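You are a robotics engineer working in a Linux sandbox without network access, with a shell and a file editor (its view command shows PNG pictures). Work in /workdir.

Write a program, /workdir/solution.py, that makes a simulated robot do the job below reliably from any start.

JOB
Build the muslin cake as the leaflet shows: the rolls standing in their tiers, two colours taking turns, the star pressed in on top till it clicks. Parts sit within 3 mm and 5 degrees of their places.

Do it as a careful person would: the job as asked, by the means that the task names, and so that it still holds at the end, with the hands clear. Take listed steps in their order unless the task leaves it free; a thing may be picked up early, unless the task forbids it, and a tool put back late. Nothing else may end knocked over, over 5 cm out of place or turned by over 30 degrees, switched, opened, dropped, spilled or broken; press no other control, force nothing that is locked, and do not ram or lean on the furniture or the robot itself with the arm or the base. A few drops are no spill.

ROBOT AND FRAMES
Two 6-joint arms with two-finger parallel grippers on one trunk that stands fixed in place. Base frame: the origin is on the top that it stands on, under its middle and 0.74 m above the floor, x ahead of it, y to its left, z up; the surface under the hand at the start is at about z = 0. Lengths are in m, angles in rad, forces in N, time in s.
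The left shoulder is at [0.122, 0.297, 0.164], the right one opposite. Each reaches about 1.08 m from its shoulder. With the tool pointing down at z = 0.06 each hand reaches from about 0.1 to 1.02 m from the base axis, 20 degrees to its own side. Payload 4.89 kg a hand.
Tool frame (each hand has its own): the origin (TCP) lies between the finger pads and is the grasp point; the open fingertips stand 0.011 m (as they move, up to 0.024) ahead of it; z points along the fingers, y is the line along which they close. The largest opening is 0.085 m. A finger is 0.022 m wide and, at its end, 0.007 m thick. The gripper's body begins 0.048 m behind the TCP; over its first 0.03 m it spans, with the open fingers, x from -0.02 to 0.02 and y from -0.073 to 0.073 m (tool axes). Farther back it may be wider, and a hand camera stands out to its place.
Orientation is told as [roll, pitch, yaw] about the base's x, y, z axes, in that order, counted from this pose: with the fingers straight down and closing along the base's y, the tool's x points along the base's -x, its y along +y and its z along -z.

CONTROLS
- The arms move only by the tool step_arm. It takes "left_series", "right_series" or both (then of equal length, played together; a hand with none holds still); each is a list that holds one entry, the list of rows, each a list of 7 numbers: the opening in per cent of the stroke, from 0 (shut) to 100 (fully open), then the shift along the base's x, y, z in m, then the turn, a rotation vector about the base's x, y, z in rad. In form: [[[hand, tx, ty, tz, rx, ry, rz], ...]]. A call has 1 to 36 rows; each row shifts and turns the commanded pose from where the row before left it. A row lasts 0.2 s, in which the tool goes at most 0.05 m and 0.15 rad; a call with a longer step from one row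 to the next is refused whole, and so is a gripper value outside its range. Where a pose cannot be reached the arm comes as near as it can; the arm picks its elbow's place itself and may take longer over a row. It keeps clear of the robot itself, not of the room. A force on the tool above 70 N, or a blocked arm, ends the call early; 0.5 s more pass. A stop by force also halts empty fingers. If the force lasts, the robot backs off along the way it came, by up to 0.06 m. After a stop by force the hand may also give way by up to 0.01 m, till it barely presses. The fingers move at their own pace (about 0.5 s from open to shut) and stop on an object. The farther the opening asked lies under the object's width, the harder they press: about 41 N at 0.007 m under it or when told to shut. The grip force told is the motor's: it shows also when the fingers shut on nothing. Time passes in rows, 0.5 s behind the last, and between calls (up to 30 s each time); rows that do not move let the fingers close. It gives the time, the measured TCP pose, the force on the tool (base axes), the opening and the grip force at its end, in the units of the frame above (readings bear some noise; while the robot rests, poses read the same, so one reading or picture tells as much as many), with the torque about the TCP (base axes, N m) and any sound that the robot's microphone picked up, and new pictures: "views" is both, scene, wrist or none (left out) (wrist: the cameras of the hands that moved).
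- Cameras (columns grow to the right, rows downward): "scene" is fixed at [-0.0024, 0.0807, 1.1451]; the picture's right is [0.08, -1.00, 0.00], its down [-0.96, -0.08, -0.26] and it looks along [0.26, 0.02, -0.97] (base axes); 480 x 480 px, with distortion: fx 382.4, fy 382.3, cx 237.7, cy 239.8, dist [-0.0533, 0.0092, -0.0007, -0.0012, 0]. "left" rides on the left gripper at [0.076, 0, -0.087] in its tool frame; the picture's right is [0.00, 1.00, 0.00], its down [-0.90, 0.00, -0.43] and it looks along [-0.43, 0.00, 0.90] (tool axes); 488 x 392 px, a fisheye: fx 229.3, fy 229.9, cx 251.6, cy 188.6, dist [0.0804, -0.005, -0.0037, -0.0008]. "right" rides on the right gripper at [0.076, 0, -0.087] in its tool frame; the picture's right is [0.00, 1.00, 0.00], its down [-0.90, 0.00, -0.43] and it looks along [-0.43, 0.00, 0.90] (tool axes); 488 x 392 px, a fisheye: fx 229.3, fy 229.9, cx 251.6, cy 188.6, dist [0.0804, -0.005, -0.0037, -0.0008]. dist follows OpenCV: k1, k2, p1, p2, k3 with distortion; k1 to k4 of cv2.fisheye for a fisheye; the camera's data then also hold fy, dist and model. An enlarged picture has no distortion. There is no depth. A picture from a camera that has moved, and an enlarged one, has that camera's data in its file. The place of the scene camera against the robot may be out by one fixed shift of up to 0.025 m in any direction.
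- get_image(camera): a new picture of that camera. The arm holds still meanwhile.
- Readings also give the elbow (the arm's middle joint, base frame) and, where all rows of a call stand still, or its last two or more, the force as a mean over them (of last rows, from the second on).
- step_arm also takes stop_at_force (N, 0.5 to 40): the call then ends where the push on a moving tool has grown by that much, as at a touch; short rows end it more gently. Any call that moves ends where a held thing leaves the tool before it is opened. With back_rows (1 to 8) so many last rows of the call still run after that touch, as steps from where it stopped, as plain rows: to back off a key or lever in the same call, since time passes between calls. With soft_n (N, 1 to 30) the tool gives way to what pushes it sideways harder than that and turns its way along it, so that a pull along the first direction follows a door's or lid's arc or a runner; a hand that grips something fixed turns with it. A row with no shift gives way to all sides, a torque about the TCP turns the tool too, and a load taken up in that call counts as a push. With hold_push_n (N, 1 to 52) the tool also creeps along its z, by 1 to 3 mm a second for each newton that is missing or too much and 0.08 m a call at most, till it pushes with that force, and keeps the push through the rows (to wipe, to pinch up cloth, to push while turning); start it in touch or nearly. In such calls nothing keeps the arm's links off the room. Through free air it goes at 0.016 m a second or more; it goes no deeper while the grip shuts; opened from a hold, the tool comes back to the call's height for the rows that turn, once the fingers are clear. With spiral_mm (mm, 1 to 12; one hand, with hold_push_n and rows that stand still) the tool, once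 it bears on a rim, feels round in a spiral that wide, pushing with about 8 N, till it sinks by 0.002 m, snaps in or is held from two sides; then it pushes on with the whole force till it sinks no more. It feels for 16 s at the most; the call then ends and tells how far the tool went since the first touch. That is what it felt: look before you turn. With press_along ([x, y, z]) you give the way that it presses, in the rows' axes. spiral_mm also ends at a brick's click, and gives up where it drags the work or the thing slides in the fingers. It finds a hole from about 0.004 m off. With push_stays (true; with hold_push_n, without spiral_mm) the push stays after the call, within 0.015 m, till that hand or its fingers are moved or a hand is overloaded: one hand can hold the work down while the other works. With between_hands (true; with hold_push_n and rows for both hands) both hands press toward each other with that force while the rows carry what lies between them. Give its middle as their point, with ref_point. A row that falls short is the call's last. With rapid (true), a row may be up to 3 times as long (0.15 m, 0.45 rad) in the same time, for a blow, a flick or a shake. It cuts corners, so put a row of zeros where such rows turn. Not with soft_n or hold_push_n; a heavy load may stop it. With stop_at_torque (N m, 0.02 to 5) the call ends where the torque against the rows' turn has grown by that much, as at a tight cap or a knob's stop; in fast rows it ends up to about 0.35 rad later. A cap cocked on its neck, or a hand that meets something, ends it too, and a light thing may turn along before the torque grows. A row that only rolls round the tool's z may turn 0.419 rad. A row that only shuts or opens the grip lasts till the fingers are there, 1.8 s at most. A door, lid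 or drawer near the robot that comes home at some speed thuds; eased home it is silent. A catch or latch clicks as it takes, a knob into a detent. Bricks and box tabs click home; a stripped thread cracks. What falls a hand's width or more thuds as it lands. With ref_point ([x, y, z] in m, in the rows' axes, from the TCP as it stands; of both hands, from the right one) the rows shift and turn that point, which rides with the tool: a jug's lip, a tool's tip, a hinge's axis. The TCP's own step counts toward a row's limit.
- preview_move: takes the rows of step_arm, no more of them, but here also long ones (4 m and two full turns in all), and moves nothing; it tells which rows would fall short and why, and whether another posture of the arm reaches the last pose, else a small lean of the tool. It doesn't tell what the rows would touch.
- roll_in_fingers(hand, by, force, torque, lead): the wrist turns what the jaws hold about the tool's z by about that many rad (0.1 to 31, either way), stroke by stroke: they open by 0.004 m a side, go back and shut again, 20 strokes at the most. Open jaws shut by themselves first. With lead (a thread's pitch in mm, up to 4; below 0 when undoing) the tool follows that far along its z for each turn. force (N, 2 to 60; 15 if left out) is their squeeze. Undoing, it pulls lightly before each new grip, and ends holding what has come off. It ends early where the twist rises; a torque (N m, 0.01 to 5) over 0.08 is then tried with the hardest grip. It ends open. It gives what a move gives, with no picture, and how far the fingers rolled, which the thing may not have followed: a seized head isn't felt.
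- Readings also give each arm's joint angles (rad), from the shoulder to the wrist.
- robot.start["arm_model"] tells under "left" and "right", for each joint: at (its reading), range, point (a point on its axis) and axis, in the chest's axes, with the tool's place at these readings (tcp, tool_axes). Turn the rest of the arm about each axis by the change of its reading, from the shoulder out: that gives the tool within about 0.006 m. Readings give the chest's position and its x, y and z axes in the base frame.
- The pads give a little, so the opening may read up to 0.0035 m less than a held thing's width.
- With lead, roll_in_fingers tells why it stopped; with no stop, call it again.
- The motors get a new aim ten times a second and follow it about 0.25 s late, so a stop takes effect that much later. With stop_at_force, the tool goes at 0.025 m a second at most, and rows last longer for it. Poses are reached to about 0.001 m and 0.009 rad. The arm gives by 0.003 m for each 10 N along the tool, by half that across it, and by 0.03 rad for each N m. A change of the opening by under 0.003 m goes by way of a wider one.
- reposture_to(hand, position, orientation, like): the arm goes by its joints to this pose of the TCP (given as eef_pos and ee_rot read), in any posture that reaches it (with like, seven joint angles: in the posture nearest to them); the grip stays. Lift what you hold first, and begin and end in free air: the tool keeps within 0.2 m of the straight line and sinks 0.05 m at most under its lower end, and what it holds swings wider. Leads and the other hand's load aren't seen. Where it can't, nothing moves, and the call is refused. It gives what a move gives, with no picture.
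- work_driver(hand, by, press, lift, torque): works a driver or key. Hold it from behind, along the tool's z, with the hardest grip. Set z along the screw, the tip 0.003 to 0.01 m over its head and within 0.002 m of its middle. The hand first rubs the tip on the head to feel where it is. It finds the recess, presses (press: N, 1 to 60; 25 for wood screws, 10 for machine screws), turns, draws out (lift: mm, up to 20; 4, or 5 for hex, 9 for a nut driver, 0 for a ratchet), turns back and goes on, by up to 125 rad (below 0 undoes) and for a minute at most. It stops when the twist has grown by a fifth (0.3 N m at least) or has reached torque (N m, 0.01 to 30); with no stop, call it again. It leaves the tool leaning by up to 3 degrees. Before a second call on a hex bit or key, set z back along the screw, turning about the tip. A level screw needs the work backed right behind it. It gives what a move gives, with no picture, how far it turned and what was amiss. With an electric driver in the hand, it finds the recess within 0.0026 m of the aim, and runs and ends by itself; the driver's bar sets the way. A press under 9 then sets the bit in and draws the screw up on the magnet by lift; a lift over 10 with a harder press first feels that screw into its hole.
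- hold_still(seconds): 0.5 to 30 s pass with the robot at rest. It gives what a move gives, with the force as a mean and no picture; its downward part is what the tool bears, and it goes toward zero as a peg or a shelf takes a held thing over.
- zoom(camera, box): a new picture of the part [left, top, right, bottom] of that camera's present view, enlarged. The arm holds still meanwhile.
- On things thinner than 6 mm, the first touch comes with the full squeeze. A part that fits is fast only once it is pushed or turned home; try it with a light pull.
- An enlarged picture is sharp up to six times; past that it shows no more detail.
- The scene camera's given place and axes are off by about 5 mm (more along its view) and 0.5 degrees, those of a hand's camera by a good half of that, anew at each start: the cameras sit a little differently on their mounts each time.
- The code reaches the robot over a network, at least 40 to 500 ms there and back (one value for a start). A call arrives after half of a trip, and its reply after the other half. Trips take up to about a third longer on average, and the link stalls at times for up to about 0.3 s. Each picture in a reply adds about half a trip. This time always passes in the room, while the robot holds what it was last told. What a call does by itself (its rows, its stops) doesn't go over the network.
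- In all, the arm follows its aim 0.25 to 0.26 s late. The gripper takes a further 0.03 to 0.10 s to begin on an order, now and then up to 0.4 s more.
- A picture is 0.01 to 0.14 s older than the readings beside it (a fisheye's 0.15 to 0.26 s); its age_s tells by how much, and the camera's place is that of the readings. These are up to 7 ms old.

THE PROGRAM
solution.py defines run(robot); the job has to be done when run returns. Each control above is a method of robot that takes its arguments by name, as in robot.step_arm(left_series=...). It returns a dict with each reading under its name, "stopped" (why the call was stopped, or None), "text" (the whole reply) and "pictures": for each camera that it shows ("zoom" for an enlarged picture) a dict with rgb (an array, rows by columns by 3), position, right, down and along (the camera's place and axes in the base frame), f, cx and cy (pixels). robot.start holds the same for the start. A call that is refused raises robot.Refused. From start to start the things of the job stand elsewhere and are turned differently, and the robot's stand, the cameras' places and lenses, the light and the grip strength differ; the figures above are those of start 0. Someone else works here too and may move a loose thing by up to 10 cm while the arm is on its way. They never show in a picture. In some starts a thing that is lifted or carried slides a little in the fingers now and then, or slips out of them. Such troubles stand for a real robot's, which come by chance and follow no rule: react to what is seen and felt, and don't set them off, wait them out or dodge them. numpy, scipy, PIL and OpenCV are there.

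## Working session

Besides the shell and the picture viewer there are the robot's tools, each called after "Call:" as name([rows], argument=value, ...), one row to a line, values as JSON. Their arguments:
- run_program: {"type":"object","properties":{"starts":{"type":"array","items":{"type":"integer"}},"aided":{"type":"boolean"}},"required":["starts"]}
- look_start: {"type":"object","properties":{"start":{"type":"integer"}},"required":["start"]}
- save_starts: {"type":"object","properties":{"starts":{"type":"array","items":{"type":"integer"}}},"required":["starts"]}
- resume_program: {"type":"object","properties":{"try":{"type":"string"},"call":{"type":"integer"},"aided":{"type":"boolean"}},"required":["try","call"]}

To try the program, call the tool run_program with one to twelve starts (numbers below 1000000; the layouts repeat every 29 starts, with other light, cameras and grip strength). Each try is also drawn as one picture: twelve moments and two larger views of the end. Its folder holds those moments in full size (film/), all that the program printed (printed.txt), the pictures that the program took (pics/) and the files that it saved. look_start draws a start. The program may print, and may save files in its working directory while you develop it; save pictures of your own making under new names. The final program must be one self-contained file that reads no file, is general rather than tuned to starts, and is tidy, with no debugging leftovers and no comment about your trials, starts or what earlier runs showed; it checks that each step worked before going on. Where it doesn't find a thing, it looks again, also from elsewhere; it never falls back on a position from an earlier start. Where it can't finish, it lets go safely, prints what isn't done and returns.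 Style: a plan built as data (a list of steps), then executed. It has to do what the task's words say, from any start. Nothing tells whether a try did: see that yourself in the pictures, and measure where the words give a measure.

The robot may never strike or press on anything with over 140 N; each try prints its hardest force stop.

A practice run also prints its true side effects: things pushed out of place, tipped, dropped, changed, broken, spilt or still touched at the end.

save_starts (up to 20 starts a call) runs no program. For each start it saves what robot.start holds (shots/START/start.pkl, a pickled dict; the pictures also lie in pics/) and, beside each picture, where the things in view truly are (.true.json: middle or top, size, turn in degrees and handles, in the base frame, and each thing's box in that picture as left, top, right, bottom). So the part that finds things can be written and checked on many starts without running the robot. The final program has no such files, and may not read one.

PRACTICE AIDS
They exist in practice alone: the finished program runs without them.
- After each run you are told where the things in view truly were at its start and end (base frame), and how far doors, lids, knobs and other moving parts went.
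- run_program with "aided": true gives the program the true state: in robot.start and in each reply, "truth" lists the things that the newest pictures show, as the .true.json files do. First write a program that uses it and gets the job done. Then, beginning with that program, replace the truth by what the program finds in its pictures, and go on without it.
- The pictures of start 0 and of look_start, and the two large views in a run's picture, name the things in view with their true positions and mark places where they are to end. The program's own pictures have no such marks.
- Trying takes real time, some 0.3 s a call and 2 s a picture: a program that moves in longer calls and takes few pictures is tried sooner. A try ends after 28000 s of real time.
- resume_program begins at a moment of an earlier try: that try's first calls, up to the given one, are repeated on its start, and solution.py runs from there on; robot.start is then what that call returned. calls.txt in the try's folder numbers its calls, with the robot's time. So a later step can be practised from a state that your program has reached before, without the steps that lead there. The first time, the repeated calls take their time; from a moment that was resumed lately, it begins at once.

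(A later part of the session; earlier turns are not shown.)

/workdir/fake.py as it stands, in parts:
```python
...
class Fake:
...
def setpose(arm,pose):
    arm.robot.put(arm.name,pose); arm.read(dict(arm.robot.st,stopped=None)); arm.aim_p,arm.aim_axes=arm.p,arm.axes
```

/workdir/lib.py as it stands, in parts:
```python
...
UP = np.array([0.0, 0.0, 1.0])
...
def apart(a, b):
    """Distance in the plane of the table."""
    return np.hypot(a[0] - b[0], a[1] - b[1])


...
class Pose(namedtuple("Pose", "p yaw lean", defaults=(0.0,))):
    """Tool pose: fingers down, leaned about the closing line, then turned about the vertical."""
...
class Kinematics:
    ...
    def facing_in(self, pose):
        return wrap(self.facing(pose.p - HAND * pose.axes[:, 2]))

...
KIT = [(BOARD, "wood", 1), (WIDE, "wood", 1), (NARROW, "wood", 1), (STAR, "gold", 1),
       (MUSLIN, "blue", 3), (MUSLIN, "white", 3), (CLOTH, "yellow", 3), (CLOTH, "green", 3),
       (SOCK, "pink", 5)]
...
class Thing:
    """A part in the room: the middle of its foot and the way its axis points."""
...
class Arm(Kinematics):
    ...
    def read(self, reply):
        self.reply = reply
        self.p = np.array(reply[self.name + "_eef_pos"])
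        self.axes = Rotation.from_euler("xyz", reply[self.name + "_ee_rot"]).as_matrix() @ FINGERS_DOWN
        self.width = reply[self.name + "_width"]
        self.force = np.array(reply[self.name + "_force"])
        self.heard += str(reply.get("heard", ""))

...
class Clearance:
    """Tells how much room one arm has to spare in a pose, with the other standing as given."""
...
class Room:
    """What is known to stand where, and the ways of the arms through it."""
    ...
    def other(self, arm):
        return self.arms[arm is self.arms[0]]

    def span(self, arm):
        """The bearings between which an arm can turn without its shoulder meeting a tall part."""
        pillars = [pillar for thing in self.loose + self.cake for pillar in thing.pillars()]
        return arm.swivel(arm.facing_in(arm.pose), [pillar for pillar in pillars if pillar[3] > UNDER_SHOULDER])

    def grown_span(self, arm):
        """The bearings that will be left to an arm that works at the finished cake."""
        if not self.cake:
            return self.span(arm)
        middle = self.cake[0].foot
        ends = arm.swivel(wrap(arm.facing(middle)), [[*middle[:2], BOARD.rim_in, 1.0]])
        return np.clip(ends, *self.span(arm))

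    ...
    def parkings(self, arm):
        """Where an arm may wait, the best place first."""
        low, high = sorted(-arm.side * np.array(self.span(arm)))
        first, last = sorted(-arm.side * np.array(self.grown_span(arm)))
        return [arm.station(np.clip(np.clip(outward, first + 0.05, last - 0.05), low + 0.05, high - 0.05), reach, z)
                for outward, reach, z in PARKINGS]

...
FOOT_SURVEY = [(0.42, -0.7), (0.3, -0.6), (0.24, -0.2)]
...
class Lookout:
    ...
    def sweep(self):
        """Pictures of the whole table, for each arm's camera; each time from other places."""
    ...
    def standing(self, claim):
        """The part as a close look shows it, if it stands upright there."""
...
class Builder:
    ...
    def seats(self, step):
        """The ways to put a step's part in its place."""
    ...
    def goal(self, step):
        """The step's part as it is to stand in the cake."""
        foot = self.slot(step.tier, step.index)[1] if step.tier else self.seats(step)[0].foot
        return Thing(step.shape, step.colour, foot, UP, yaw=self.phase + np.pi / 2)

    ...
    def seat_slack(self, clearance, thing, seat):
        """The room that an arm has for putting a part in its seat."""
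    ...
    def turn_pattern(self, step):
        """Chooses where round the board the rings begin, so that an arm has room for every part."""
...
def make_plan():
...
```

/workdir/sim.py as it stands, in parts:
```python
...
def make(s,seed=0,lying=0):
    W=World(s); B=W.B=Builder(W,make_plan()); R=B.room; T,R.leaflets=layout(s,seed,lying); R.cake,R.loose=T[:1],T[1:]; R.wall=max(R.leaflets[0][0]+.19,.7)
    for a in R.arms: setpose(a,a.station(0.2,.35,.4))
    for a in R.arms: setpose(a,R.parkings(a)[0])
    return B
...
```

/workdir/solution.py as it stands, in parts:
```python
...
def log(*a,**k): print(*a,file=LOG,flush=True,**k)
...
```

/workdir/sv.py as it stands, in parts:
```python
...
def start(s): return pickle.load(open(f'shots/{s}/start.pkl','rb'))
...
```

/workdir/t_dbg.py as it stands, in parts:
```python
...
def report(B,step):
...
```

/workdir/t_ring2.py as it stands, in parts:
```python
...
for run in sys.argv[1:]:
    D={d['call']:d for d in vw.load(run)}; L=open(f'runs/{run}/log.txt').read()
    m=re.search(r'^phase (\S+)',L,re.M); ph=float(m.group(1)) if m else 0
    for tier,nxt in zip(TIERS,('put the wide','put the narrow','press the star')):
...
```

View /workdir/pics/a.png

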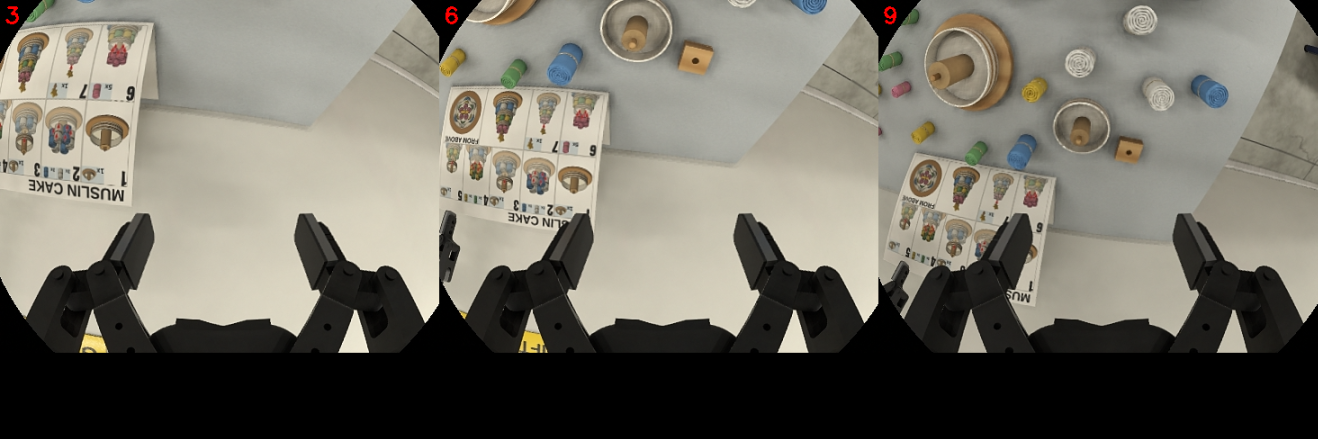

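```bash
cd /workdir && head -22 runs/016_start2/log.txt | cut -c1-160; grep -n "FOOT_SURVEY" src_015/*.py; head -8 runs/015_start1/log.txt | cut -c1-150; head -8 runs/012_start2/log.txt | cut -c1-150; python3 - <<'E'
import cv2,numpy as np,glob
f=sorted(glob.glob('/workdir/runs/017_start3/film/*.png'))
ims=[cv2.imread(x) for x in ['/workdir/shots/3/pics/000_scene.png']+f[1:3]]
print([i.shape for i in ims])
o=np.hstack([cv2.resize(i[270:420,80:250],None,fx=2.8,fy=2.8,interpolation=cv2.INTER_CUBIC) for i in ims])
cv2.imwrite('/workdir/pics/a.png',o)
E
```

```text
== look round the arms' feet clock 0.0 0.0 cpu 0 wall 0
    mv 2 l 8 P([448.7, 211.9, 330.0],-0.18,-0.70) err [1.3, -0.4, 0.4] [2, 2, 1] F [-0.7, 0.0, -0.1] w 85.4   
    pic 3 left wide
    mv 5 l 5 P([330.7, 233.7, 330.0],-0.18,-0.60) err [0.8, 1.6, 0.3] [0, -1, -3] F [-0.4, -0.8, 0.1] w 85.4   
    pic 6 left wide
    mv 8 l 5 P([271.7, 244.6, 330.0],-0.18,-0.20) err [-0.6, -0.2, -0.3] [-1, -4, -3] F [-0.4, 0.4, -0.4] w 85.4   
    pic 9 left wide
    mv 11 r 8 P([449.6, -213.8, 330.0],0.18,-0.70) err [-1.6, -0.8, -0.3] [-6, 1, -2] F [0.6, 0.4, 0.2] w 85.4   
    pic 12 right wide
    mv 14 r 5 P([331.5, -235.1, 330.0],0.18,-0.60) err [-0.5, -2.7, 0.1] [2, 0, 2] F [-0.4, -0.4, -0.3] w 85.4   
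    pic 15 right wide
    mv 17 r 5 P([272.5, -245.7, 330.0],0.18,-0.20) err [0.3, -1.0, 0.3] [2, 1, 4] F [0.0, 0.4, 1.2] w 85.4   
    pic 18 right wide
loose
   <star [195.0, 397.4, 0.0] ax[0.0, 0.0] s0.63>
   <white muslin [192.5, 512.4, 0.0] ax[0.0, 0.0] s0.27>
   <pink sock [167.5, -257.6, 0.0] ax[0.0, 0.0] s0.84>
leaflets [] 0
== find the board and the parts clock 9.6 21.9 cpu 4 wall 24
    mv 20 l 19 P([388.9, 713.5, 420.0],1.04,0.00) err [-0.4, -0.2, 0.8] [-4, 0, 1] F [0.0, 1.2, -0.2] w 85.4   
    mv 22 r 23 P([181.7, -843.8, 420.0],-1.60,0.00) err [-1.9, 1.4, 0.1] [-2, 2, 1] F [0.5, 0.2, 0.7] w 85.4   
    mv 24 l 17 P([442.9, 768.2, 330.0],2.50,-0.30) err [-0.4, 1.8, 0.2] [-2, -2, -1] F [0.2, -0.4, 0.0] w 85.4   
src_015/70_lookout.py:9:FOOT_SURVEY = [(0.42, -0.7), (0.3, -0.6), (0.24, -0.2)]
src_015/70_lookout.py:72:            for reach, lean in FOOT_SURVEY:
== look round the arms' feet clock 0.0 0.0 cpu 0 wall 0
    mv 2 l 15 P([205.4, 836.3, 330.0],1.54,-0.70) err [0.1, -0.8, -0.3] [-2, 2, -4] F [0.1, -0.2, 0.4] w 85.1  {'head pan, tilt': [0.754, 1.011]} 
    pic 3 left wide
    mv 5 l 5 P([202.1, 716.3, 330.0],1.54,-0.60) err [-0.1, -0.0, -0.7] [1, -2, -1] F [-0.2, -0.1, 0.5] w 85.1  {'head pan, tilt': [0.754, 1.011]} 
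    pic 6 left wide
    mv 8 l 5 P([200.5, 656.4, 330.0],1.54,-0.20) err [-0.9, -0.8, -0.4] [1, 0, 1] F [0.3, -0.1, 0.1] w 85.1  {'head pan, tilt': [0.754, 1.011]} 
    pic 9 left wide
    mv 11 r 10 P([329.3, -70.9, 330.0],0.60,-0.70) err [-0.0, 0.6, 0.0] [-4, -3, -3] F [-0.5, -0.2, -0.2] w 85.0  {'head pan, tilt': [0.754, 1.011]} 
== look round the arms' feet clock 0.0 0.0 cpu 0 wall 0
    mv 2 l 8 P([448.7, 211.9, 330.0],-0.18,-0.70) err [1.3, -0.5, 0.3] [-2, 0, 0] F [-0.7, -0.1, -0.1] w 85.4   
    pic 3 left wide
    mv 5 l 5 P([330.7, 233.7, 330.0],-0.18,-0.60) err [0.6, 1.7, 0.7] [1, -2, -1] F [-0.4, -0.8, 0.1] w 85.4   
    pic 6 left wide
    mv 8 l 5 P([271.7, 244.6, 330.0],-0.18,-0.20) err [-0.3, 0.6, -0.6] [2, -1, 0] F [-0.4, 0.4, -0.4] w 85.4   
    pic 9 left wide
    mv 11 r 8 P([449.6, -213.8, 330.0],0.18,-0.70) err [-1.5, -0.3, -0.4] [-3, 1, -1] F [0.1, 0.0, 1.0] w 85.4   
[(480, 480, 3), (400, 640, 3), (400, 640, 3)]Traceback (most recent call last):
  File "<stdin>", line 5, in <module>
    return _nx.concatenate(arrs, 1, dtype=dtype, casting=casting)
           ~~~~~~~~~~~~~~~^^^^^^^^^^^^^^^^^^^^^^^^^^^^^^^^^^^^^^^
ValueError: all the input array dimensions except for the concatenation axis must match exactly, but along dimension 0, the array at index 0 has size 420 and the array at index 1 has size 364
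```

View /workdir/pics/a.png

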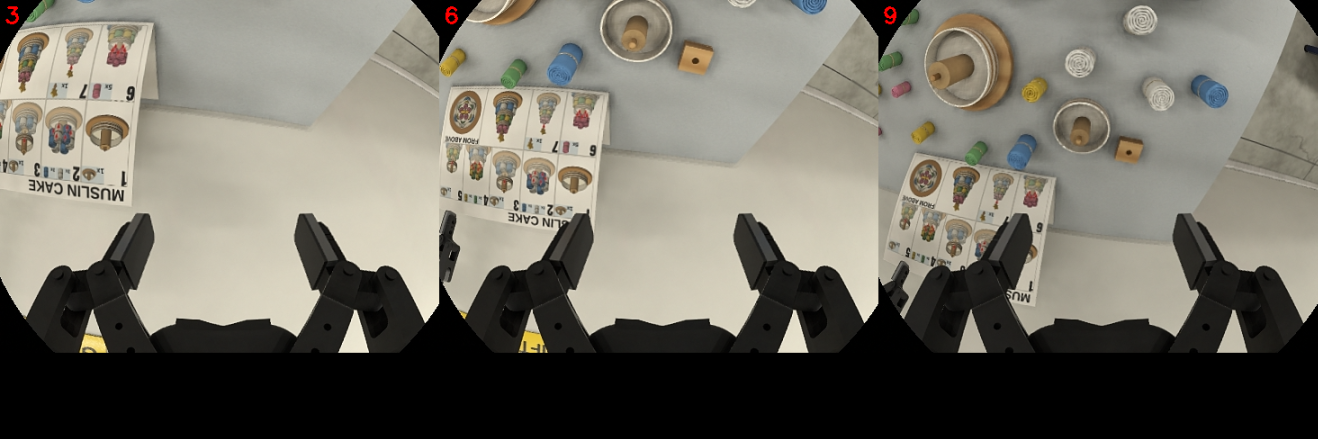

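```bash
cd /workdir && python3 - <<'E'
import cv2,numpy as np,glob
f=sorted(glob.glob('/workdir/runs/017_start3/film/*.png'))
ims=[cv2.imread('/workdir/shots/3/pics/000_scene.png')[250:430,60:240]]+[cv2.imread(x)[208:358,170:320] for x in f[0:3]]
o=np.hstack([cv2.resize(i,(370,370),interpolation=cv2.INTER_CUBIC) for i in ims])
cv2.imwrite('/workdir/pics/a.png',o)
E
```

```text
(no output)
```

View /workdir/pics/a.png

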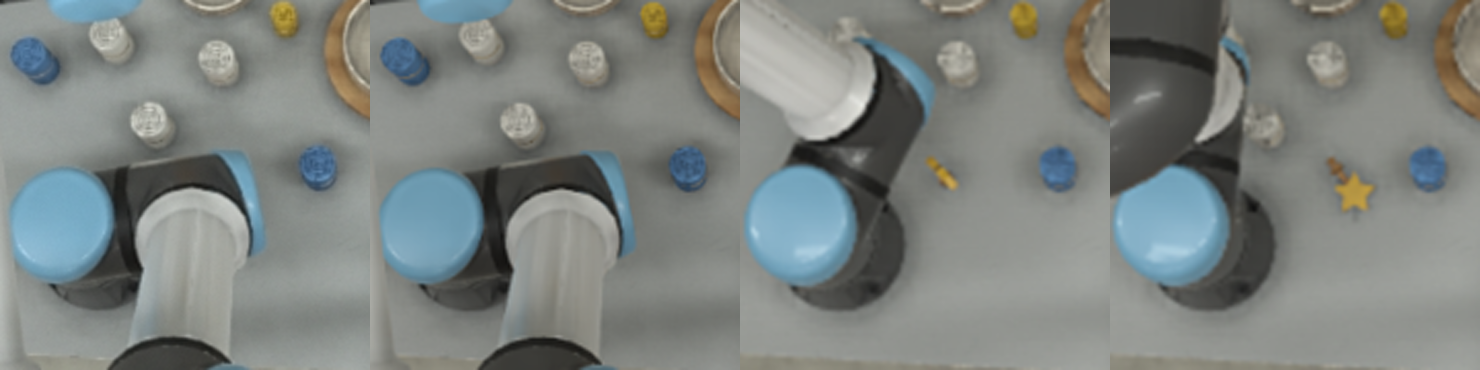

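```bash
cd /workdir && cat t_dbg.py; sed -n '/== move the parts/,/== stand muslin 1/p' runs/017_start9/log.txt | grep "^   <"; sed -n '/== stand muslin 4/,$p' runs/017_start9/log.txt | grep -v "pic " | head -24 | cut -c1-260
```

```text
from sim import *
import sys
def parts(cl,pose,opening,berth,load=None):
    self=cl; links=self.arm.links(pose)
    if links is None: return 'noIK'
    if not self.span[0] <= self.arm.facing_in(pose) <= self.span[1]: return 'span %.2f'%self.arm.facing_in(pose)
    hand = carried(hand_balls(opening), pose); lowest = (hand[:, 2] - hand[:, 3]).min()
    if load is not None: hand = np.vstack([hand, carried(load, pose)])
    moving = np.vstack([hand, links[1]])
    d=dict(low=lowest - 0.002, room=self.room_gap(hand) - berth, links=self.room_gap(np.vstack(links)[3:]) - LINK_BERTH,own=ball_gap(hand, links[0]) - 0.022, col=ball_gap(hand, self.arm.column) - 0.015,
      mast=ball_gap(moving, MAST) - 0.005, ocol=ball_gap(moving, self.other[:4]) - 0.02,other=ball_gap(np.vstack([moving, links[0]]), self.other[4:]) - 0.045)
    k=min(d,key=d.get); return '%s %.1f'%(k,d[k]*1e3)
def P(p): return f"P({np.round(p.p*1e3).astype(int).tolist()},{p.yaw:.2f},{p.lean:.2f})"
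def report(B,step):
    R=B.room; print(step.words,'cake',np.round(B.tray.foot,3),'leaf',R.leaflets)
    for a in R.arms: print(' ',a.name,P(a.pose),'span',np.round(R.span(a),2),'facing %.2f'%a.facing_in(a.pose),a.load)
    th=[t for t in R.loose if t.kind==(step.shape,step.colour)] or [a.held for a in R.arms if a.load]
    print('  things',[(np.round(t.middle[:2],3).tolist(),round(float(t.yaw),2),bool(t.upright)) for t in th])
    for a in R.arms:
        for n in range(4):
            cl=Clearance(R,a,R.parkings(R.other(a))[n],th[0]); o=[]
            for seat in B.seats(step)[:4]:
                standing = replace(th[0], foot=seat.foot, axis=UP); pose = hand_on(standing, seat.yaw, 0.0, seat.offset, seat.depth)
                v,e,f = B.approach(standing.seen_from(pose.p, pose.axes), seat); op=grip_width(th[0].shape)+LET_GO
                o.append((round(float(seat.yaw),2),parts(cl,v,op,WIDE_BERTH),parts(cl,e,op,NARROW_BERTH),parts(cl,f,op,-GOOD_SLACK)))
            print('  ',a.name,n,o)
    for t in th:
        for pl in (B.direct_moves,B.relay_moves):
            D=[m for _,m in B.moves(pl,[t],step)]; print('  ',pl.__name__,len(D),[(m.arm.name,round(float(m.merit)*1e3,1),P(m.grip),m.seat and round(float(m.seat.yaw),2)) for m in D[:3]])
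if __name__=='__main__':
    for n in sys.argv[1:]: report(*revive(n))
   <wide tier [457.5, 612.5, 0.0] ax[0.0, 0.0] s1.33>
   <narrow tier [290.0, 172.5, 0.0] ax[0.0, 0.0] s1.32>
   <yellow face cloth [112.5, -47.5, 0.0] ax[0.0, 0.0] s0.78>
   <pink sock [325.0, -97.5, 0.0] ax[0.0, 0.0] s0.77>
   <pink sock [67.5, 175.0, 0.0] ax[0.0, 0.0] s0.74>
   <green face cloth [275.0, 40.0, 0.0] ax[0.0, 0.0] s0.74>
   <pink sock [422.5, -92.5, 0.0] ax[0.0, 0.0] s0.72>
   <yellow face cloth [475.0, 435.0, 0.0] ax[0.0, 0.0] s0.69>
   <pink sock [397.5, 115.0, 0.0] ax[0.0, 0.0] s0.68>
   <pink sock [402.5, 192.5, 0.0] ax[0.0, 0.0] s0.68>
   <yellow face cloth [482.5, 245.0, 0.0] ax[0.0, 0.0] s0.63>
   <green face cloth [435.0, 52.5, 0.0] ax[0.0, 0.0] s0.62>
   <green face cloth [490.0, -5.0, 0.0] ax[0.0, 0.0] s0.62>
   <blue muslin [597.5, 700.0, 0.0] ax[0.0, 0.0] s0.58>
   <white muslin [331.5, 560.2, 0.0] ax[0.0, 0.0] s0.88>
   <star [480.0, 320.0, 0.0] ax[0.0, -0.0] s0.93>
   <white muslin [160.0, 160.0, 0.0] ax[0.0, 0.0] s0.90>
   <white muslin [460.0, 500.0, 0.0] ax[0.0, 0.0] s0.88>
   <blue muslin [480.0, 160.0, 0.0] ax[0.0, -0.0] s0.78>
   <blue muslin [180.0, 60.0, 0.0] ax[-0.0, 0.0] s0.66>
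   <board [327.5, 390.0, 0.0] ax[0.0, 0.0] s1.27>
== stand muslin 4 (white) in the board clock 617.6 465.5 cpu 105 wall 578
  choose -> (<white muslin [460.0, 500.0, 0.0] ax[0.0, 0.0] s0.88>, M(20.0,left,park[181.6, -843.8, 420.0],P([460.0, 500.0, 72.6],1.05,0.00),None)) 1.8s 
    mv 307 l 18 P([460.0, 500.0, 129.2],1.05,0.00) err [0.5, -1.6, -0.8] [-2, 5, -2] F [0.0, 0.3, 0.2] w 58.4   
  fit_roll <white muslin [460.0, 500.0, 0.0] ax[0.0, 0.0] s0.88> -> <white muslin [459.8, 501.3, 0.0] ax[0.0, 0.0] s0.84> 0.0s T[-0.2, 1.3, -0.5] cam[1.0, 0.9] tilt 0 yaw -179.0
    mv 309 l 3 P([459.8, 501.3, 103.2],1.05,0.00) err [0.3, -1.4, -0.1] [-3, 5, -2] F [-0.9, -1.0, -1.2] w 58.4   
    mv 310 l 1 P([459.4, 502.6, 103.2],1.05,0.00) err [0.4, -1.0, 0.1] [-2, 5, -2] F [0.4, 0.2, -0.3] w 58.4   
    mv 311 l 8 P([459.4, 502.6, 72.6],1.05,0.00) err [-0.1, 0.4, 0.8] [-2, 5, -2] F [0.2, 0.7, -0.6] w 58.4 stop_at_force   
    mv 312 l 1 P([459.4, 502.6, 72.6],1.05,0.00) err [-0.1, 0.3, 1.2] [-2, 5, -2] F [0.0, -1.3, 3.0] w 43.7   
    mv 313 l 3 P([459.4, 502.6, 84.6],1.05,0.00) err [-0.1, 0.3, -0.2] [-2, 5, -2] F [0.3, -0.7, -1.0] w 43.7   
    mv 314 l 5 P([459.8, 501.3, 141.2],1.05,0.00) err [1.3, -0.1, 0.5] [-2, 5, -2] F [-0.5, 0.0, -0.4] w 43.7   
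    mv 316 l 6 P([340.6, 561.0, 103.8],1.05,0.00) err [1.1, 0.0, 1.1] [2, 3, -3] F [0.1, 0.4, 0.0] w 43.7   
    mv 317 l 12 P([340.6, 561.0, 53.8],1.05,0.00) err [0.4, 0.8, 20.0] [2, 3, -2] F [0.1, -0.3, 1.0] w 43.7 stop_at_force stopped in row 9 (left hand): the force on the tool changed by as much as was asked; the commanded pose now lies on the row's line, as far
    mv 318 l 1 P([341.0, 561.8, 73.8],1.04,0.00) err [-0.2, -1.3, 0.1] [-2, -5, 1] F [0.4, -0.4, -0.4] w 49.0   
    mv 319 l 8 P([341.1, 561.9, 103.3],1.04,0.00) err [0.2, -1.5, -0.1] [-3, -7, 1] F [-0.3, 0.3, 0.9] w 49.0 stop_at_force   
    mv 320 l 3 P([341.1, 562.0, 129.3],1.04,0.00) err [-1.0, 1.0, -2.1] [-3, -7, 1] F [0.2, -0.4, 0.3] w 49.0   
  choose -> (<white muslin [340.0, 560.0, 0.0] ax[-0.0, 0.0] s0.88>, M(20.0,left,park[181.6, -843.8, 420.0],P([340.0, 560.0, 72.6],0.00,0.00),None)) 3.0s 
    mv 323 l 10 P([340.0, 560.0, 129.3],0.00,0.00) err [0.1, -1.0, -1.6] [-7, 2, 4] F [-0.6, -0.3, 0.1] w 58.0   
  fit_roll <white muslin [340.0, 560.0, 0.0] ax[-0.0, 0.0] s0.88> -> <white muslin [339.2, 560.7, 0.0] ax[-0.0, 0.0] s0.83> 0.0s T[-0.8, 0.7, -0.5] cam[-0.8, 0.7] tilt 0 yaw -179.0
    mv 325 l 3 P([339.2, 560.7, 103.2],0.00,0.00) err [0.2, 0.1, -1.2] [-7, 4, 5] F [-0.3, -0.7, -0.6] w 58.0   
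    mv 326 l 8 P([339.2, 560.7, 72.6],0.00,0.00) err [-0.2, -1.6, -1.2] [-7, 2, 5] F [-0.4, 0.2, -0.7] w 58.0 stop_at_force   
    mv 327 l 1 P([339.2, 560.7, 72.6],0.00,0.00) err [-0.3, -1.8, -0.7] [-3, -2, 5] F [0.8, 0.1, 0.4] w 44.0   
    mv 328 l 3 P([339.2, 560.7, 84.6],0.00,0.00) err [-0.9, -0.8, -1.0] [-3, 0, 5] F [0.0, 0.2, -0.7] w 44.0   
    mv 329 l 5 P([339.2, 560.7, 141.2],0.00,0.00) err [-0.0, 0.1, -0.6] [-3, 0, 5] F [0.0, -0.2, -1.1] w 44.0   
    mv 331 l 6 P([459.7, 500.0, 101.9],0.00,-0.00) err [1.8, -1.7, -1.2] [-3, 0, 5] F [-0.4, 0.7, -0.5] w 44.0   
```

```bash
cd /workdir && for s in 10 6; do grep -B7 -A3 "SETBACK" runs/017_start$s/log.txt | cut -c1-330; grep -A60 "SETBACK" runs/017_start$s/log.txt | grep -v "^    " | head -8 | cut -c1-200; echo; done
```

```text
  fit_roll <green face cloth [230.0, -240.0, 0.0] ax[0.0, 0.0] s0.77> -> <green face cloth [230.4, -240.5, 0.0] ax[0.0, 0.0] s0.93> 0.0s T[0.4, -0.5, 0.0] cam[0.7, 0.1] tilt 0 yaw -3.0
    mv 492 r 3 P([230.4, -240.5, 86.2],-1.05,0.00) err [0.6, -1.3, -0.6] [-3, 2, 3] F [0.3, -0.4, -0.4] w 46.7   
    mv 493 r 1 P([230.0, -239.4, 86.2],-1.05,0.00) err [0.3, -0.7, -0.6] [-3, 2, 1] F [0.1, -0.3, 0.4] w 46.7   
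    mv 494 r 6 P([230.0, -239.4, 69.0],-1.05,0.00) err [0.0, 0.0, 0.3] [-3, 2, 1] F [-0.5, -1.0, 0.2] w 46.7 stop_at_force   
    mv 495 r 1 P([230.0, -239.4, 69.0],-1.05,0.00) err [0.0, 0.0, 0.5] [-3, 2, 1] F [-0.8, -0.7, 3.9] w 32.5   
    mv 496 r 3 P([230.0, -239.4, 81.0],-1.05,0.00) err [-0.2, 0.4, -0.2] [-3, 2, 1] F [0.1, 0.9, -0.3] w 32.5   
    mv 497 r 4 P([230.4, -240.5, 124.2],-1.05,0.00) err [-1.2, -0.5, -2.0] [-3, 2, 1] F [-0.1, -0.3, 0.2] w 32.5   
!! SETBACK ('the green face cloth slipped out of the fingers', array([ 0.23117381, -0.24124142,  0.20180792]))
    mv 499 r 15 P([261.4, 19.2, 286.5],-1.05,-0.00) err [-31.6, -259.6, -15.2] [3, -11, 3] F [0.8, -0.8, 0.0] w 25.2 stopped in row 7 (right hand): the held thing left the tool; the commanded pose is now the measured one {'stopped in row 7 (right hand)': 'the held thing left the tool; the commanded pose is now the measured one'}
    mv 500 r 1 P([229.8, -240.4, 271.3],-1.04,-0.01) err [0.1, 0.1, 0.0] [1, -2, 0] F [-0.4, 0.2, -0.3] w 30.0   
    mv 501 r 14 P([229.6, -240.1, 331.3],-1.04,-0.01) err [0.3, -1.0, -0.2] [0, 0, 0] F [0.0, -0.4, 0.2] w 30.0 stop_at_force   
!! SETBACK ('the green face cloth slipped out of the fingers', array([ 0.23117381, -0.24124142,  0.20180792]))
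  choose -> (<green face cloth [221.2, -243.7, 0.0] ax[0.0, 0.0] s0.88>, M(11.2,right,park[181.4, 843.7, 420.0],P([221.2, -243.7, 69.0],2.09,0.00),(8.38, 0.0))) 0.4s 
  fit_roll <green face cloth [221.2, -243.7, 0.0] ax[0.0, 0.0] s0.88> -> <green face cloth [219.7, -243.8, 0.0] ax[0.0, 0.0] s0.93> 0.0s T[-0.3, 1.2, 0.0] cam[1.2, -0.3] tilt 0 yaw -2.0
  fit_tray <wide tier [229.3, 74.8, 100.5] ax[0.0, 0.0] s0.00> -> <wide tier [228.6, 74.5, 100.5] ax[0.0, 0.0] s0.99> 0.1s T[-0.4, -0.5, -0.2] cam[-0.3, 0.6] tilt 0 yaw -91.0
  fit_roll <green face cloth [196.3, 131.0, 215.8] ax[-0.1, 0.1] s0.88> -> <green face cloth [196.6, 130.8, 215.8] ax[-0.1, 0.1] s0.78> 0.0s T[-0.4, 0.8, -0.2] cam[0.9, -0.1] tilt 0 yaw -3.0
  fit_roll <green face cloth [196.3, 131.0, 210.8] ax[-0.1, 0.1] s0.88> -> <green face cloth [194.9, 133.9, 210.8] ax[-0.1, 0.1] s0.80> 0.0s T[-2.1, 4.0, -5.2] cam[4.5, -0.1] tilt 0 yaw -3.0
  fit_roll <green face cloth [196.3, 131.0, 205.8] ax[-0.1, 0.1] s0.88> -> None 0.0s T[-0.7, 1.1, -10.2] cam[1.3, 0.1] tilt 0 yaw -3.0 rolled face cloth [0.033, 0.033, 0.058]
  fit_roll <green face cloth [196.3, 131.0, 200.8] ax[-0.1, 0.1] s0.88> -> None 0.0s T[-0.7, 1.0, -15.2] cam[1.3, 0.1] tilt 0 yaw -3.0 rolled face cloth [0.033, 0.033, 0.058]

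    pic 174 left zoom
  fit_roll <white muslin [592.4, 393.9, 0.0] ax[0.0, 0.0] s0.89> -> <white muslin [593.0, 394.2, 0.0] ax[0.0, 0.0] s0.87> 0.0s T[0.0, 0.2, -0.5] cam[0.2, -0.0] tilt 0 yaw 68.0
    mv 175 l 3 P([593.0, 398.2, 103.2],1.57,0.00) err [-0.1, -0.0, 0.2] [2, 0, -2] F [-0.4, 0.0, -1.0] w 57.7   
    mv 176 l 8 P([593.0, 398.2, 72.6],1.57,0.00) err [0.3, -0.3, -0.4] [2, 0, -2] F [0.0, -0.2, 0.5] w 57.7 stop_at_force   
    mv 177 l 1 P([593.0, 398.2, 72.6],1.57,0.00) err [0.3, -0.4, 0.1] [2, 1, -2] F [0.5, -0.1, 0.3] w 44.3   
    mv 178 l 3 P([593.0, 398.2, 84.6],1.57,0.00) err [0.4, -0.1, 0.4] [2, 0, -2] F [-0.5, 0.2, -0.4] w 44.3   
    mv 179 l 5 P([593.0, 398.2, 141.2],1.57,0.00) err [0.2, -0.4, -0.4] [2, 1, -2] F [0.1, 0.5, -0.2] w 44.3   
!! SETBACK ('the white muslin slipped out of the fingers', array([0.44609076, 0.26240088, 0.15349716]))
    mv 181 l 15 P([329.5, 161.3, 226.7],1.52,-0.00) err [116.3, 104.6, -0.5] [1, -5, 27] F [0.3, -0.3, 0.0] w 35.5 stopped in row 12 (left hand): the held thing left the tool; the commanded pose is now the measured one {'heard': 'thud', 'stopped in row 12 (left hand)': 'the held thing left the tool; the commanded pose is now the
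    mv 182 l 1 P([445.8, 265.9, 226.2],1.55,-0.00) err [0.8, 0.3, 0.0] [0, -5, -2] F [0.8, 0.2, 0.5] w 40.4   
    mv 183 l 14 P([445.8, 265.7, 286.2],1.55,-0.00) err [1.2, 0.7, -0.5] [0, -5, -2] F [-0.4, -0.2, 0.2] w 40.4 stop_at_force   
!! SETBACK ('the white muslin slipped out of the fingers', array([0.44609076, 0.26240088, 0.15349716]))
  fit_roll <white muslin [598.6, 364.9, 0.0] ax[0.0, 0.0] s0.47> -> <white muslin [605.2, 366.1, 0.0] ax[0.0, 0.0] s0.86> 0.0s T[0.2, 0.1, -0.5] cam[0.1, 0.2] tilt 0 yaw 54.0
  choose -> (<white muslin [144.8, 245.6, 0.0] ax[0.0, 0.0] s0.85>, M(6.5,left,park[181.9, -843.8, 420.0],P([148.7, 246.6, 72.6],3.40,0.00),(4.66, -0.004))) 0.9s 
  fit_roll <white muslin [144.8, 245.6, 0.0] ax[0.0, 0.0] s0.85> -> <white muslin [145.1, 245.6, 0.0] ax[0.0, 0.0] s0.86> 0.0s T[0.1, -0.4, -0.5] cam[-0.0, 0.4] tilt 0 yaw -34.0
  fit_tray <board [326.5, 97.2, 0.0] ax[0.0, 0.0] s1.27> -> <board [326.5, 97.3, 0.0] ax[0.0, 0.0] s1.00> 0.1s T[0.5, 0.3, 0.0] cam[-0.3, 0.5] tilt 0 yaw -97.0
  fit_roll <white muslin [322.8, 27.1, 154.3] ax[0.2, 0.3] s0.85> -> <white muslin [322.5, 27.7, 154.3] ax[0.2, 0.3] s0.83> 0.0s T[-0.4, -0.2, -0.2] cam[0.2, -0.4] tilt 0 yaw 39.0
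  fit_roll <white muslin [322.8, 27.1, 149.3] ax[0.2, 0.3] s0.85> -> <white muslin [322.2, 22.9, 149.3] ax[0.2, 0.3] s0.76> 0.0s T[-0.7, -4.9, -5.2] cam[4.9, -0.4] tilt 0 yaw 39.0
  fit_roll <white muslin [322.8, 27.1, 144.3] ax[0.2, 0.3] s0.85> -> None 0.0s T[-0.1, -0.7, -10.2] cam[0.7, -0.0] tilt 0 yaw 39.0 rolled muslin [0.044, 0.044, 0.075]
```

```bash
cd /workdir
cat fake.py; cat > t_state.py <<'E'
# rebuild a Builder (plan-only) from a run's log at the last 'loose' dump before a step, with n parts already in the cake
from t_dbg import *
import re
def from_log(run,s,n):
    B=make(s); R=B.room; L=open(f'runs/{run}/log.txt').read(); t=L[L.index('== move the parts'):L.index('== stand muslin 1')]
    K={str(Thing(sh,c,0,0)):(sh,c) for sh,c,_ in KIT}; T=[]
    for name,f,ax in re.findall(r'^   <([a-z ]+) (\[.*?\]) ax(\[.*?\])',t,re.M): T.append(Thing(*K[name],np.array(eval(f))/1e3,UP,1.,sure=True))
    R.cake,R.loose=T[-1:],T[:-1]; R.leaflets=eval(re.search(r'^leaflets (\[.*\])',t,re.M).group(1),{'array':np.array}); R.wall=max(e+.19 for e,_,_ in R.leaflets)
    B.phase=float(re.search(r'^phase (\S+)',L,re.M).group(1)); plan=make_plan()[4:]
    for step in plan[:n]:
        R.loose.remove(min([t for t in R.loose if t.kind==(step.shape,step.colour)],key=lambda t:apart(t.foot,R.cake[0].foot))); R.cake.append(B.goal(step))
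    for a in R.arms: setpose(a,R.parkings(a)[0])
    return B,plan[n]
if __name__=='__main__':
    B,step=from_log(sys.argv[1],int(sys.argv[2]),int(sys.argv[3])); report(B,step)
E
python3 t_state.py 017_start9 9 3; python3 - <<'E'
from fake import *
for s in range(20):
    R=Room(Fake(s)); print(s,[(round(float(-a.side*a.facing_in(a.pose)),2),np.round(a.p,2).tolist()) for a in R.arms], np.round(R.arms[0].robot.start['pictures']['scene']['position'],2))
E
```

```text
from sv import *
class Fake:
    class Refused(Exception): pass
    def __init__(s,n):
        s.start=start(n); s.st=dict(s.start); s.calls=0; s.t=0
    def put(s,name,pose):
        s.st[name+'_eef_pos']=pose.p; s.st[name+'_ee_rot']=Rotation.from_matrix(pose.axes@FINGERS_DOWN).as_euler('xyz')
    def step_arm(s,**k):
        s.calls+=1
        for name in('left','right'):
            for row in k.get(name+'_series',[[]])[0]:
                s.t+=.2
                s.st[name+'_eef_pos']=np.add(s.st[name+'_eef_pos'],row[1:4])
                s.st[name+'_ee_rot']=(Rotation.from_rotvec(row[4:])*Rotation.from_euler('xyz',s.st[name+'_ee_rot'])).as_euler('xyz')
                s.st[name+'_width']=row[0]/100*STROKE
        return dict(s.st,stopped=None,text='')
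    def preview_move(s,**k): s.calls+=1; return dict(text='ok')
def setpose(arm,pose):
    arm.robot.put(arm.name,pose); arm.read(dict(arm.robot.st,stopped=None)); arm.aim_p,arm.aim_axes=arm.p,arm.axes
stand muslin 4 (white) in the board cake [0.328 0.39  0.   ] leaf [array([0.565     , 0.372     , 0.36285639]), array([ 0.53      , -0.56      ,  0.28886098])]
  left P([424, 669, 420],0.91,0.00) span [-3.18  3.17] facing 0.91 None
  right P([182, -844, 420],-1.60,0.00) span [-3.14  3.14] facing -1.60 None
  things [([0.16, 0.16], 0.0, True), ([0.46, 0.5], 0.0, True)]
   left 0 [(3.61, 'noIK', 'noIK', 'noIK'), (6.75, 'room 82.2', 'mast 43.6', 'own -8.9')]
   left 1 [(3.61, 'noIK', 'noIK', 'noIK'), (6.75, 'room 82.2', 'mast 43.6', 'own -8.9')]
   left 2 [(3.61, 'noIK', 'noIK', 'noIK'), (6.75, 'room 82.2', 'mast 43.6', 'own -8.9')]
   left 3 [(3.61, 'noIK', 'noIK', 'noIK'), (6.75, 'room 82.2', 'mast 43.6', 'own -8.9')]
   right 0 [(3.61, 'other -51.6', 'other -55.8', 'other -59.6'), (6.75, 'noIK', 'other -63.7', 'other -84.4')]
   right 1 [(3.61, 'other -16.2', 'other -15.4', 'other -42.7'), (6.75, 'noIK', 'other -38.9', 'other -84.4')]
   right 2 [(3.61, 'other 3.6', 'other 6.7', 'other -26.4'), (6.75, 'noIK', 'other -22.5', 'other -71.3')]
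   right 3 [(3.61, 'other -27.1', 'other 9.8', 'room 20.5'), (6.75, 'noIK', 'other 9.8', 'other 16.0')]
   direct_moves 0 []
   relay_moves 32 [('left', 20.0, 'P([160, 160, 73],0.00,0.00)', None), ('left', 20.0, 'P([160, 160, 73],0.79,0.00)', None), ('left', 20.0, 'P([160, 160, 73],1.57,0.00)', None)]
   direct_moves 0 []
   relay_moves 32 [('left', 20.0, 'P([460, 500, 73],1.05,0.00)', None), ('left', 20.0, 'P([460, 500, 73],1.83,0.00)', None), ('left', 20.0, 'P([460, 500, 73],4.19,0.00)', None)]
0 [(0.47, [0.48, 0.48, 0.31]), (-0.01, [0.65, -0.28, 0.27])] [-0.    0.08  1.15]
1 [(1.54, [0.21, 0.92, 0.34]), (-0.6, [0.47, 0.03, 0.3])] [-0.1   0.06  0.83]
2 [(-0.18, [0.52, 0.2, 0.31]), (-0.18, [0.52, -0.2, 0.35])] [0.09 0.16 1.1 ]
3 [(0.21, [0.33, 0.34, 0.34]), (-0.5, [0.56, 0.01, 0.31])] [-0.1   0.08  1.42]
4 [(-0.6, [0.47, -0.03, 0.28]), (0.4, [0.44, -0.43, 0.3])] [-0.02 -0.01  1.16]
5 [(-0.43, [0.56, 0.04, 0.28]), (0.15, [0.57, -0.36, 0.26])] [ 0.08 -0.19  1.12]
6 [(0.33, [0.49, 0.43, 0.26]), (-0.58, [0.47, 0.01, 0.27])] [-0.12  0.    1.17]
7 [(-0.29, [0.6, 0.12, 0.28]), (0.16, [0.61, -0.37, 0.31])] [-0.4  -1.44  0.72]
8 [(-0.06, [0.5, 0.26, 0.3]), (-0.13, [0.59, -0.21, 0.3])] [-0.01  0.11  1.13]
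9 [(0.5, [0.28, 0.39, 0.3]), (-0.68, [0.47, 0.08, 0.31])] [-0.05  0.52  1.5 ]
10 [(0.1, [0.64, 0.34, 0.29]), (-0.01, [0.65, -0.28, 0.27])] [0.01 0.83 0.55]
11 [(-0.22, [0.53, 0.18, 0.33]), (-0.07, [0.54, -0.25, 0.26])] [0.1  0.32 1.05]
12 [(-0.41, [0.46, 0.1, 0.36]), (0.19, [0.47, -0.36, 0.35])] [0.11 0.87 0.45]
13 [(0.48, [0.44, 0.47, 0.27]), (-0.58, [0.47, 0.01, 0.28])] [0.07 0.32 1.11]
14 [(-0.28, [0.54, 0.14, 0.32]), (0.25, [0.64, -0.43, 0.26])] [0.02 0.16 1.06]
15 [(-0.33, [0.55, 0.11, 0.3]), (0.17, [0.53, -0.36, 0.27])] [0.06 0.05 1.14]
16 [(-0.74, [0.38, -0.06, 0.34]), (0.59, [0.47, -0.54, 0.3])] [ 0.08 -0.33  1.08]
17 [(-0.04, [0.6, 0.26, 0.27]), (0.09, [0.61, -0.34, 0.3])] [0.11 0.2  1.1 ]
18 [(1.27, [0.35, 0.9, 0.27]), (-0.63, [0.47, 0.05, 0.28])] [-0.05  0.41  1.47]
19 [(0.29, [0.51, 0.42, 0.3]), (-0.42, [0.56, -0.05, 0.33])] [0.06 0.   1.17]
```

```bash
cd /workdir && cat > t_phase.py <<'E'
from t_state import *
def table(B,phases):
    room=B.room
    for B.phase in np.radians(phases):
        o=[]
        for later in filter(lambda each: each.shape, B.plan):
            part=B.goal(later)
            v=[(B.seat_slack(Clearance(room,arm,parking,grown=True),part,seat),arm.name[0]+str(n)) for arm in room.arms for n,parking in enumerate(room.parkings(room.other(arm))) for seat in B.seats(later)]
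            b=max(v,key=lambda x:x[0]); b2=max(x[0] for x in v if x[1][1] in '01'); o.append('%3.0f%s'%(np.clip(b[0]*1e3,-99,30),b[1] if b[0]>b2+1e-4 and b2<.012 else '  ' if b[0]>.012 else b[1][0]+' '))
            room.cake.append(part)
        del room.cake[1:]
        print('%4.0f'%np.degrees(B.phase),' '.join(o))
if __name__=='__main__':
    B,step=from_log(sys.argv[1],int(sys.argv[2]),0); table(B,[0,10,20,30,40,50,-10,-20,80,100,140,160,200,220,260,280])
E
python3 t_phase.py 017_start9 9
```

```text
   0  23    21    21    -9l   21    14    30    19    17    17    17    17    14    25    18    17    17    17    14    30  
  10  23    21    21    21    21    14    30    19    17    17    17    17    14    25    18    17    17    17    14    30  
  20  23    21    21    21    21    14    30    19    17    17    17    17    14    25    18    17    17    17    14    30  
  30  23    21    20    21    21    14    30    19    17    17    17    17    14    25    18    17    17    17    14    30  
  40  23    21    21    21    21    14    30    19    17    17    17    17    14    25    18    17    17    17    14    30  
  50  23    21    -9l   21    21    14    30    19    17    17    17    17    14    25    18    17    17    17    14    30  
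 -10  23    21    21    -9l   21    14    30    19    17    17    17    17    14    25    18    17    17    17    14    30  
 -20  23    21    21    21    21    14    30    19    17    17    17    17    14    25    18    17    17    17    14    30  
  80  23    21    21    21    21    14    30    19    17    17    17    17    14    25    18    17    17    17    14    30  
 100  23    21    21    21    21    14    30    19    17    17    17    17    14    25    18    17    17    17    14    30  
 140  23    21    21    21    21    14    30    19    17    17    17    17    14    25    18    17    17    17    14    30  
 160  23    21    21    21    21    14    30    19    17    17    17    17    14    25    18    17    17    17    14    30  
 200  23    21    21    21    21    14    30    19    17    17    17    17    14    25    18    17    17    17    14    30  
 220  23    21    21    21    21    14    30    19    17    17    17    17    14    25    18    17    17    17    14    30  
 260  23    21    21    21    21    11l   30    19    17    17    17    17    14    25    18    17    17    17    14    30  
 280  23    21    21    21    21    14    30    19    17    17    17    17    14    25    18    17    17    17    14    30  
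```

```bash
cd /workdir && sed -i "s/def from_log(run,s,n):/def from_log(run,s,n,a='== move the parts',b='== stand muslin 1'):/; s/t=L\[L.index('== move the parts'):L.index('== stand muslin 1')\]/t=L[L.index(a):L.index(b)]/" t_state.py && python3 - <<'E'
from t_phase import *
B,step=from_log('017_start9',9,0,'== choose where','== move the parts'); table(B,[0,20]); B.turn_pattern(None); print(B.phase)
E
sed -n '/== find the board/,/== choose where/p' runs/017_start9/log.txt | grep "    mv" | tail -8 | cut -c1-100
```

```text
   0  23    21    21    -9l   21    14    30    19    17    17    17    17    14    25    18    17    17    17    14    30  
  20  23    21    21    21    21    14    30    19    17    17    17    17    14    25    18    17    17    17    14    30  
0.3490658503988659
    mv 124 r 14 P([266.4, 172.5, 194.5],0.00,-0.25) err [0.8, 1.2, -0.2] [7, 0, 4] F [-0.2, 0.0, 0.5
    mv 127 r 17 P([351.1, 66.6, 137.3],5.24,0.80) err [1.2, 1.0, 1.1] [3, -3, -3] F [0.5, -0.2, -0.5
    mv 130 r 36 P([181.6, -843.8, 420.0],-1.60,0.00) err [-0.6, 1.1, 0.9] [3, -5, 1] F [-0.7, 0.4, 0
    mv 132 l 16 P([332.5, 594.8, 218.3],1.57,0.10) err [-0.3, -0.1, 0.5] [2, -2, 2] F [-0.9, 0.7, 0.
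    mv 135 l 5 P([300.0, 724.8, 218.3],1.57,0.10) err [-0.3, -0.9, 2.5] [2, -3, 3] F [0.3, 0.8, 0.6]
    mv 138 l 15 P([263.2, 832.5, 181.7],0.00,-0.25) err [0.2, -0.3, 0.3] [0, -3, -2] F [0.8, 0.0, -0
    mv 141 l 25 P([281.8, 832.5, 181.7],3.14,-0.25) err [-0.1, -0.4, 0.1] [0, 3, -2] F [-0.6, 0.2, -
    mv 144 l 11 P([57.7, 657.5, 218.3],3.14,0.10) err [0.6, -0.6, -0.2] [5, 2, -5] F [-0.9, 0.1, -0.
```

```bash
cd /workdir && python3 - <<'E'
from t_phase import *
B,step=from_log('017_start9',9,0,'== choose where','== move the parts'); R=B.room
setpose(R.arms[0],Pose(np.array([57.7,657.5,218.3])/1e3,3.14,.1)); print([ (R.span(a),R.grown_span(a)) for a in R.arms]); table(B,[0,20]); B.turn_pattern(None); print(B.phase)
E
sed -n '/== choose where/,/== move the parts/p' runs/017_start9/log.txt | cut -c1-100 | head -30
```

```text
[([-3.141592653589793, 3.141592653589793], array([-3.14159265,  0.9596156 ])), ([-3.141592653589793, 3.141592653589793], array([-3.14159265,  3.14159265]))]
   0  23    21    21    -9l  -34r  -17r  -34r  -99l  -99l  -99l  -75r  -31r  -21r  -28r  -99l  -99l  -99l  -99l  -25r  -99l 
  20  23    21    21    21   -38r  -25r  -36r  -99l  -99l  -99l  -57r  -23r  -34r  -28r  -99l  -99l  -99l  -41r  -99l  -99l 
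0.0
== choose where the rings begin clock 292.1 269.0 cpu 65 wall 325
phase 0.0
loose
   <wide tier [457.5, 612.5, 0.0] ax[0.0, 0.0] s1.33>
   <narrow tier [290.0, 172.5, 0.0] ax[0.0, 0.0] s1.32>
   <yellow face cloth [112.5, -47.5, 0.0] ax[0.0, 0.0] s0.78>
   <blue muslin [172.5, 580.0, 0.0] ax[0.0, 0.0] s0.78>
   <pink sock [325.0, -97.5, 0.0] ax[0.0, 0.0] s0.77>
   <pink sock [67.5, 175.0, 0.0] ax[0.0, 0.0] s0.74>
   <green face cloth [275.0, 40.0, 0.0] ax[0.0, 0.0] s0.74>
   <pink sock [422.5, -92.5, 0.0] ax[0.0, 0.0] s0.72>
   <yellow face cloth [475.0, 435.0, 0.0] ax[0.0, 0.0] s0.69>
   <pink sock [397.5, 115.0, 0.0] ax[0.0, 0.0] s0.68>
   <pink sock [402.5, 192.5, 0.0] ax[0.0, 0.0] s0.68>
   <blue muslin [172.5, 320.0, 0.0] ax[0.0, 0.0] s0.66>
   <yellow face cloth [482.5, 245.0, 0.0] ax[0.0, 0.0] s0.63>
   <green face cloth [435.0, 52.5, 0.0] ax[0.0, 0.0] s0.62>
   <green face cloth [490.0, -5.0, 0.0] ax[0.0, 0.0] s0.62>
   <blue muslin [597.5, 700.0, 0.0] ax[0.0, 0.0] s0.58>
   <white muslin [331.5, 560.2, 0.0] ax[0.0, 0.0] s0.88>
   <white muslin [301.4, 694.3, 0.0] ax[0.0, 0.0] s0.88>
   <star [271.1, 834.8, 0.3] ax[0.0, 0.0] s0.93>
   <white muslin [89.5, 660.4, 0.0] ax[0.0, 0.0] s0.90>
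   <board [327.5, 390.0, 0.0] ax[0.0, 0.0] s1.27>
leaflets [array([0.565     , 0.372     , 0.36285639]), array([ 0.53      , -0.56      ,  0.28886098]
== move the parts that the cake would cut off clock 292.1 269.0 cpu 81 wall 350
```

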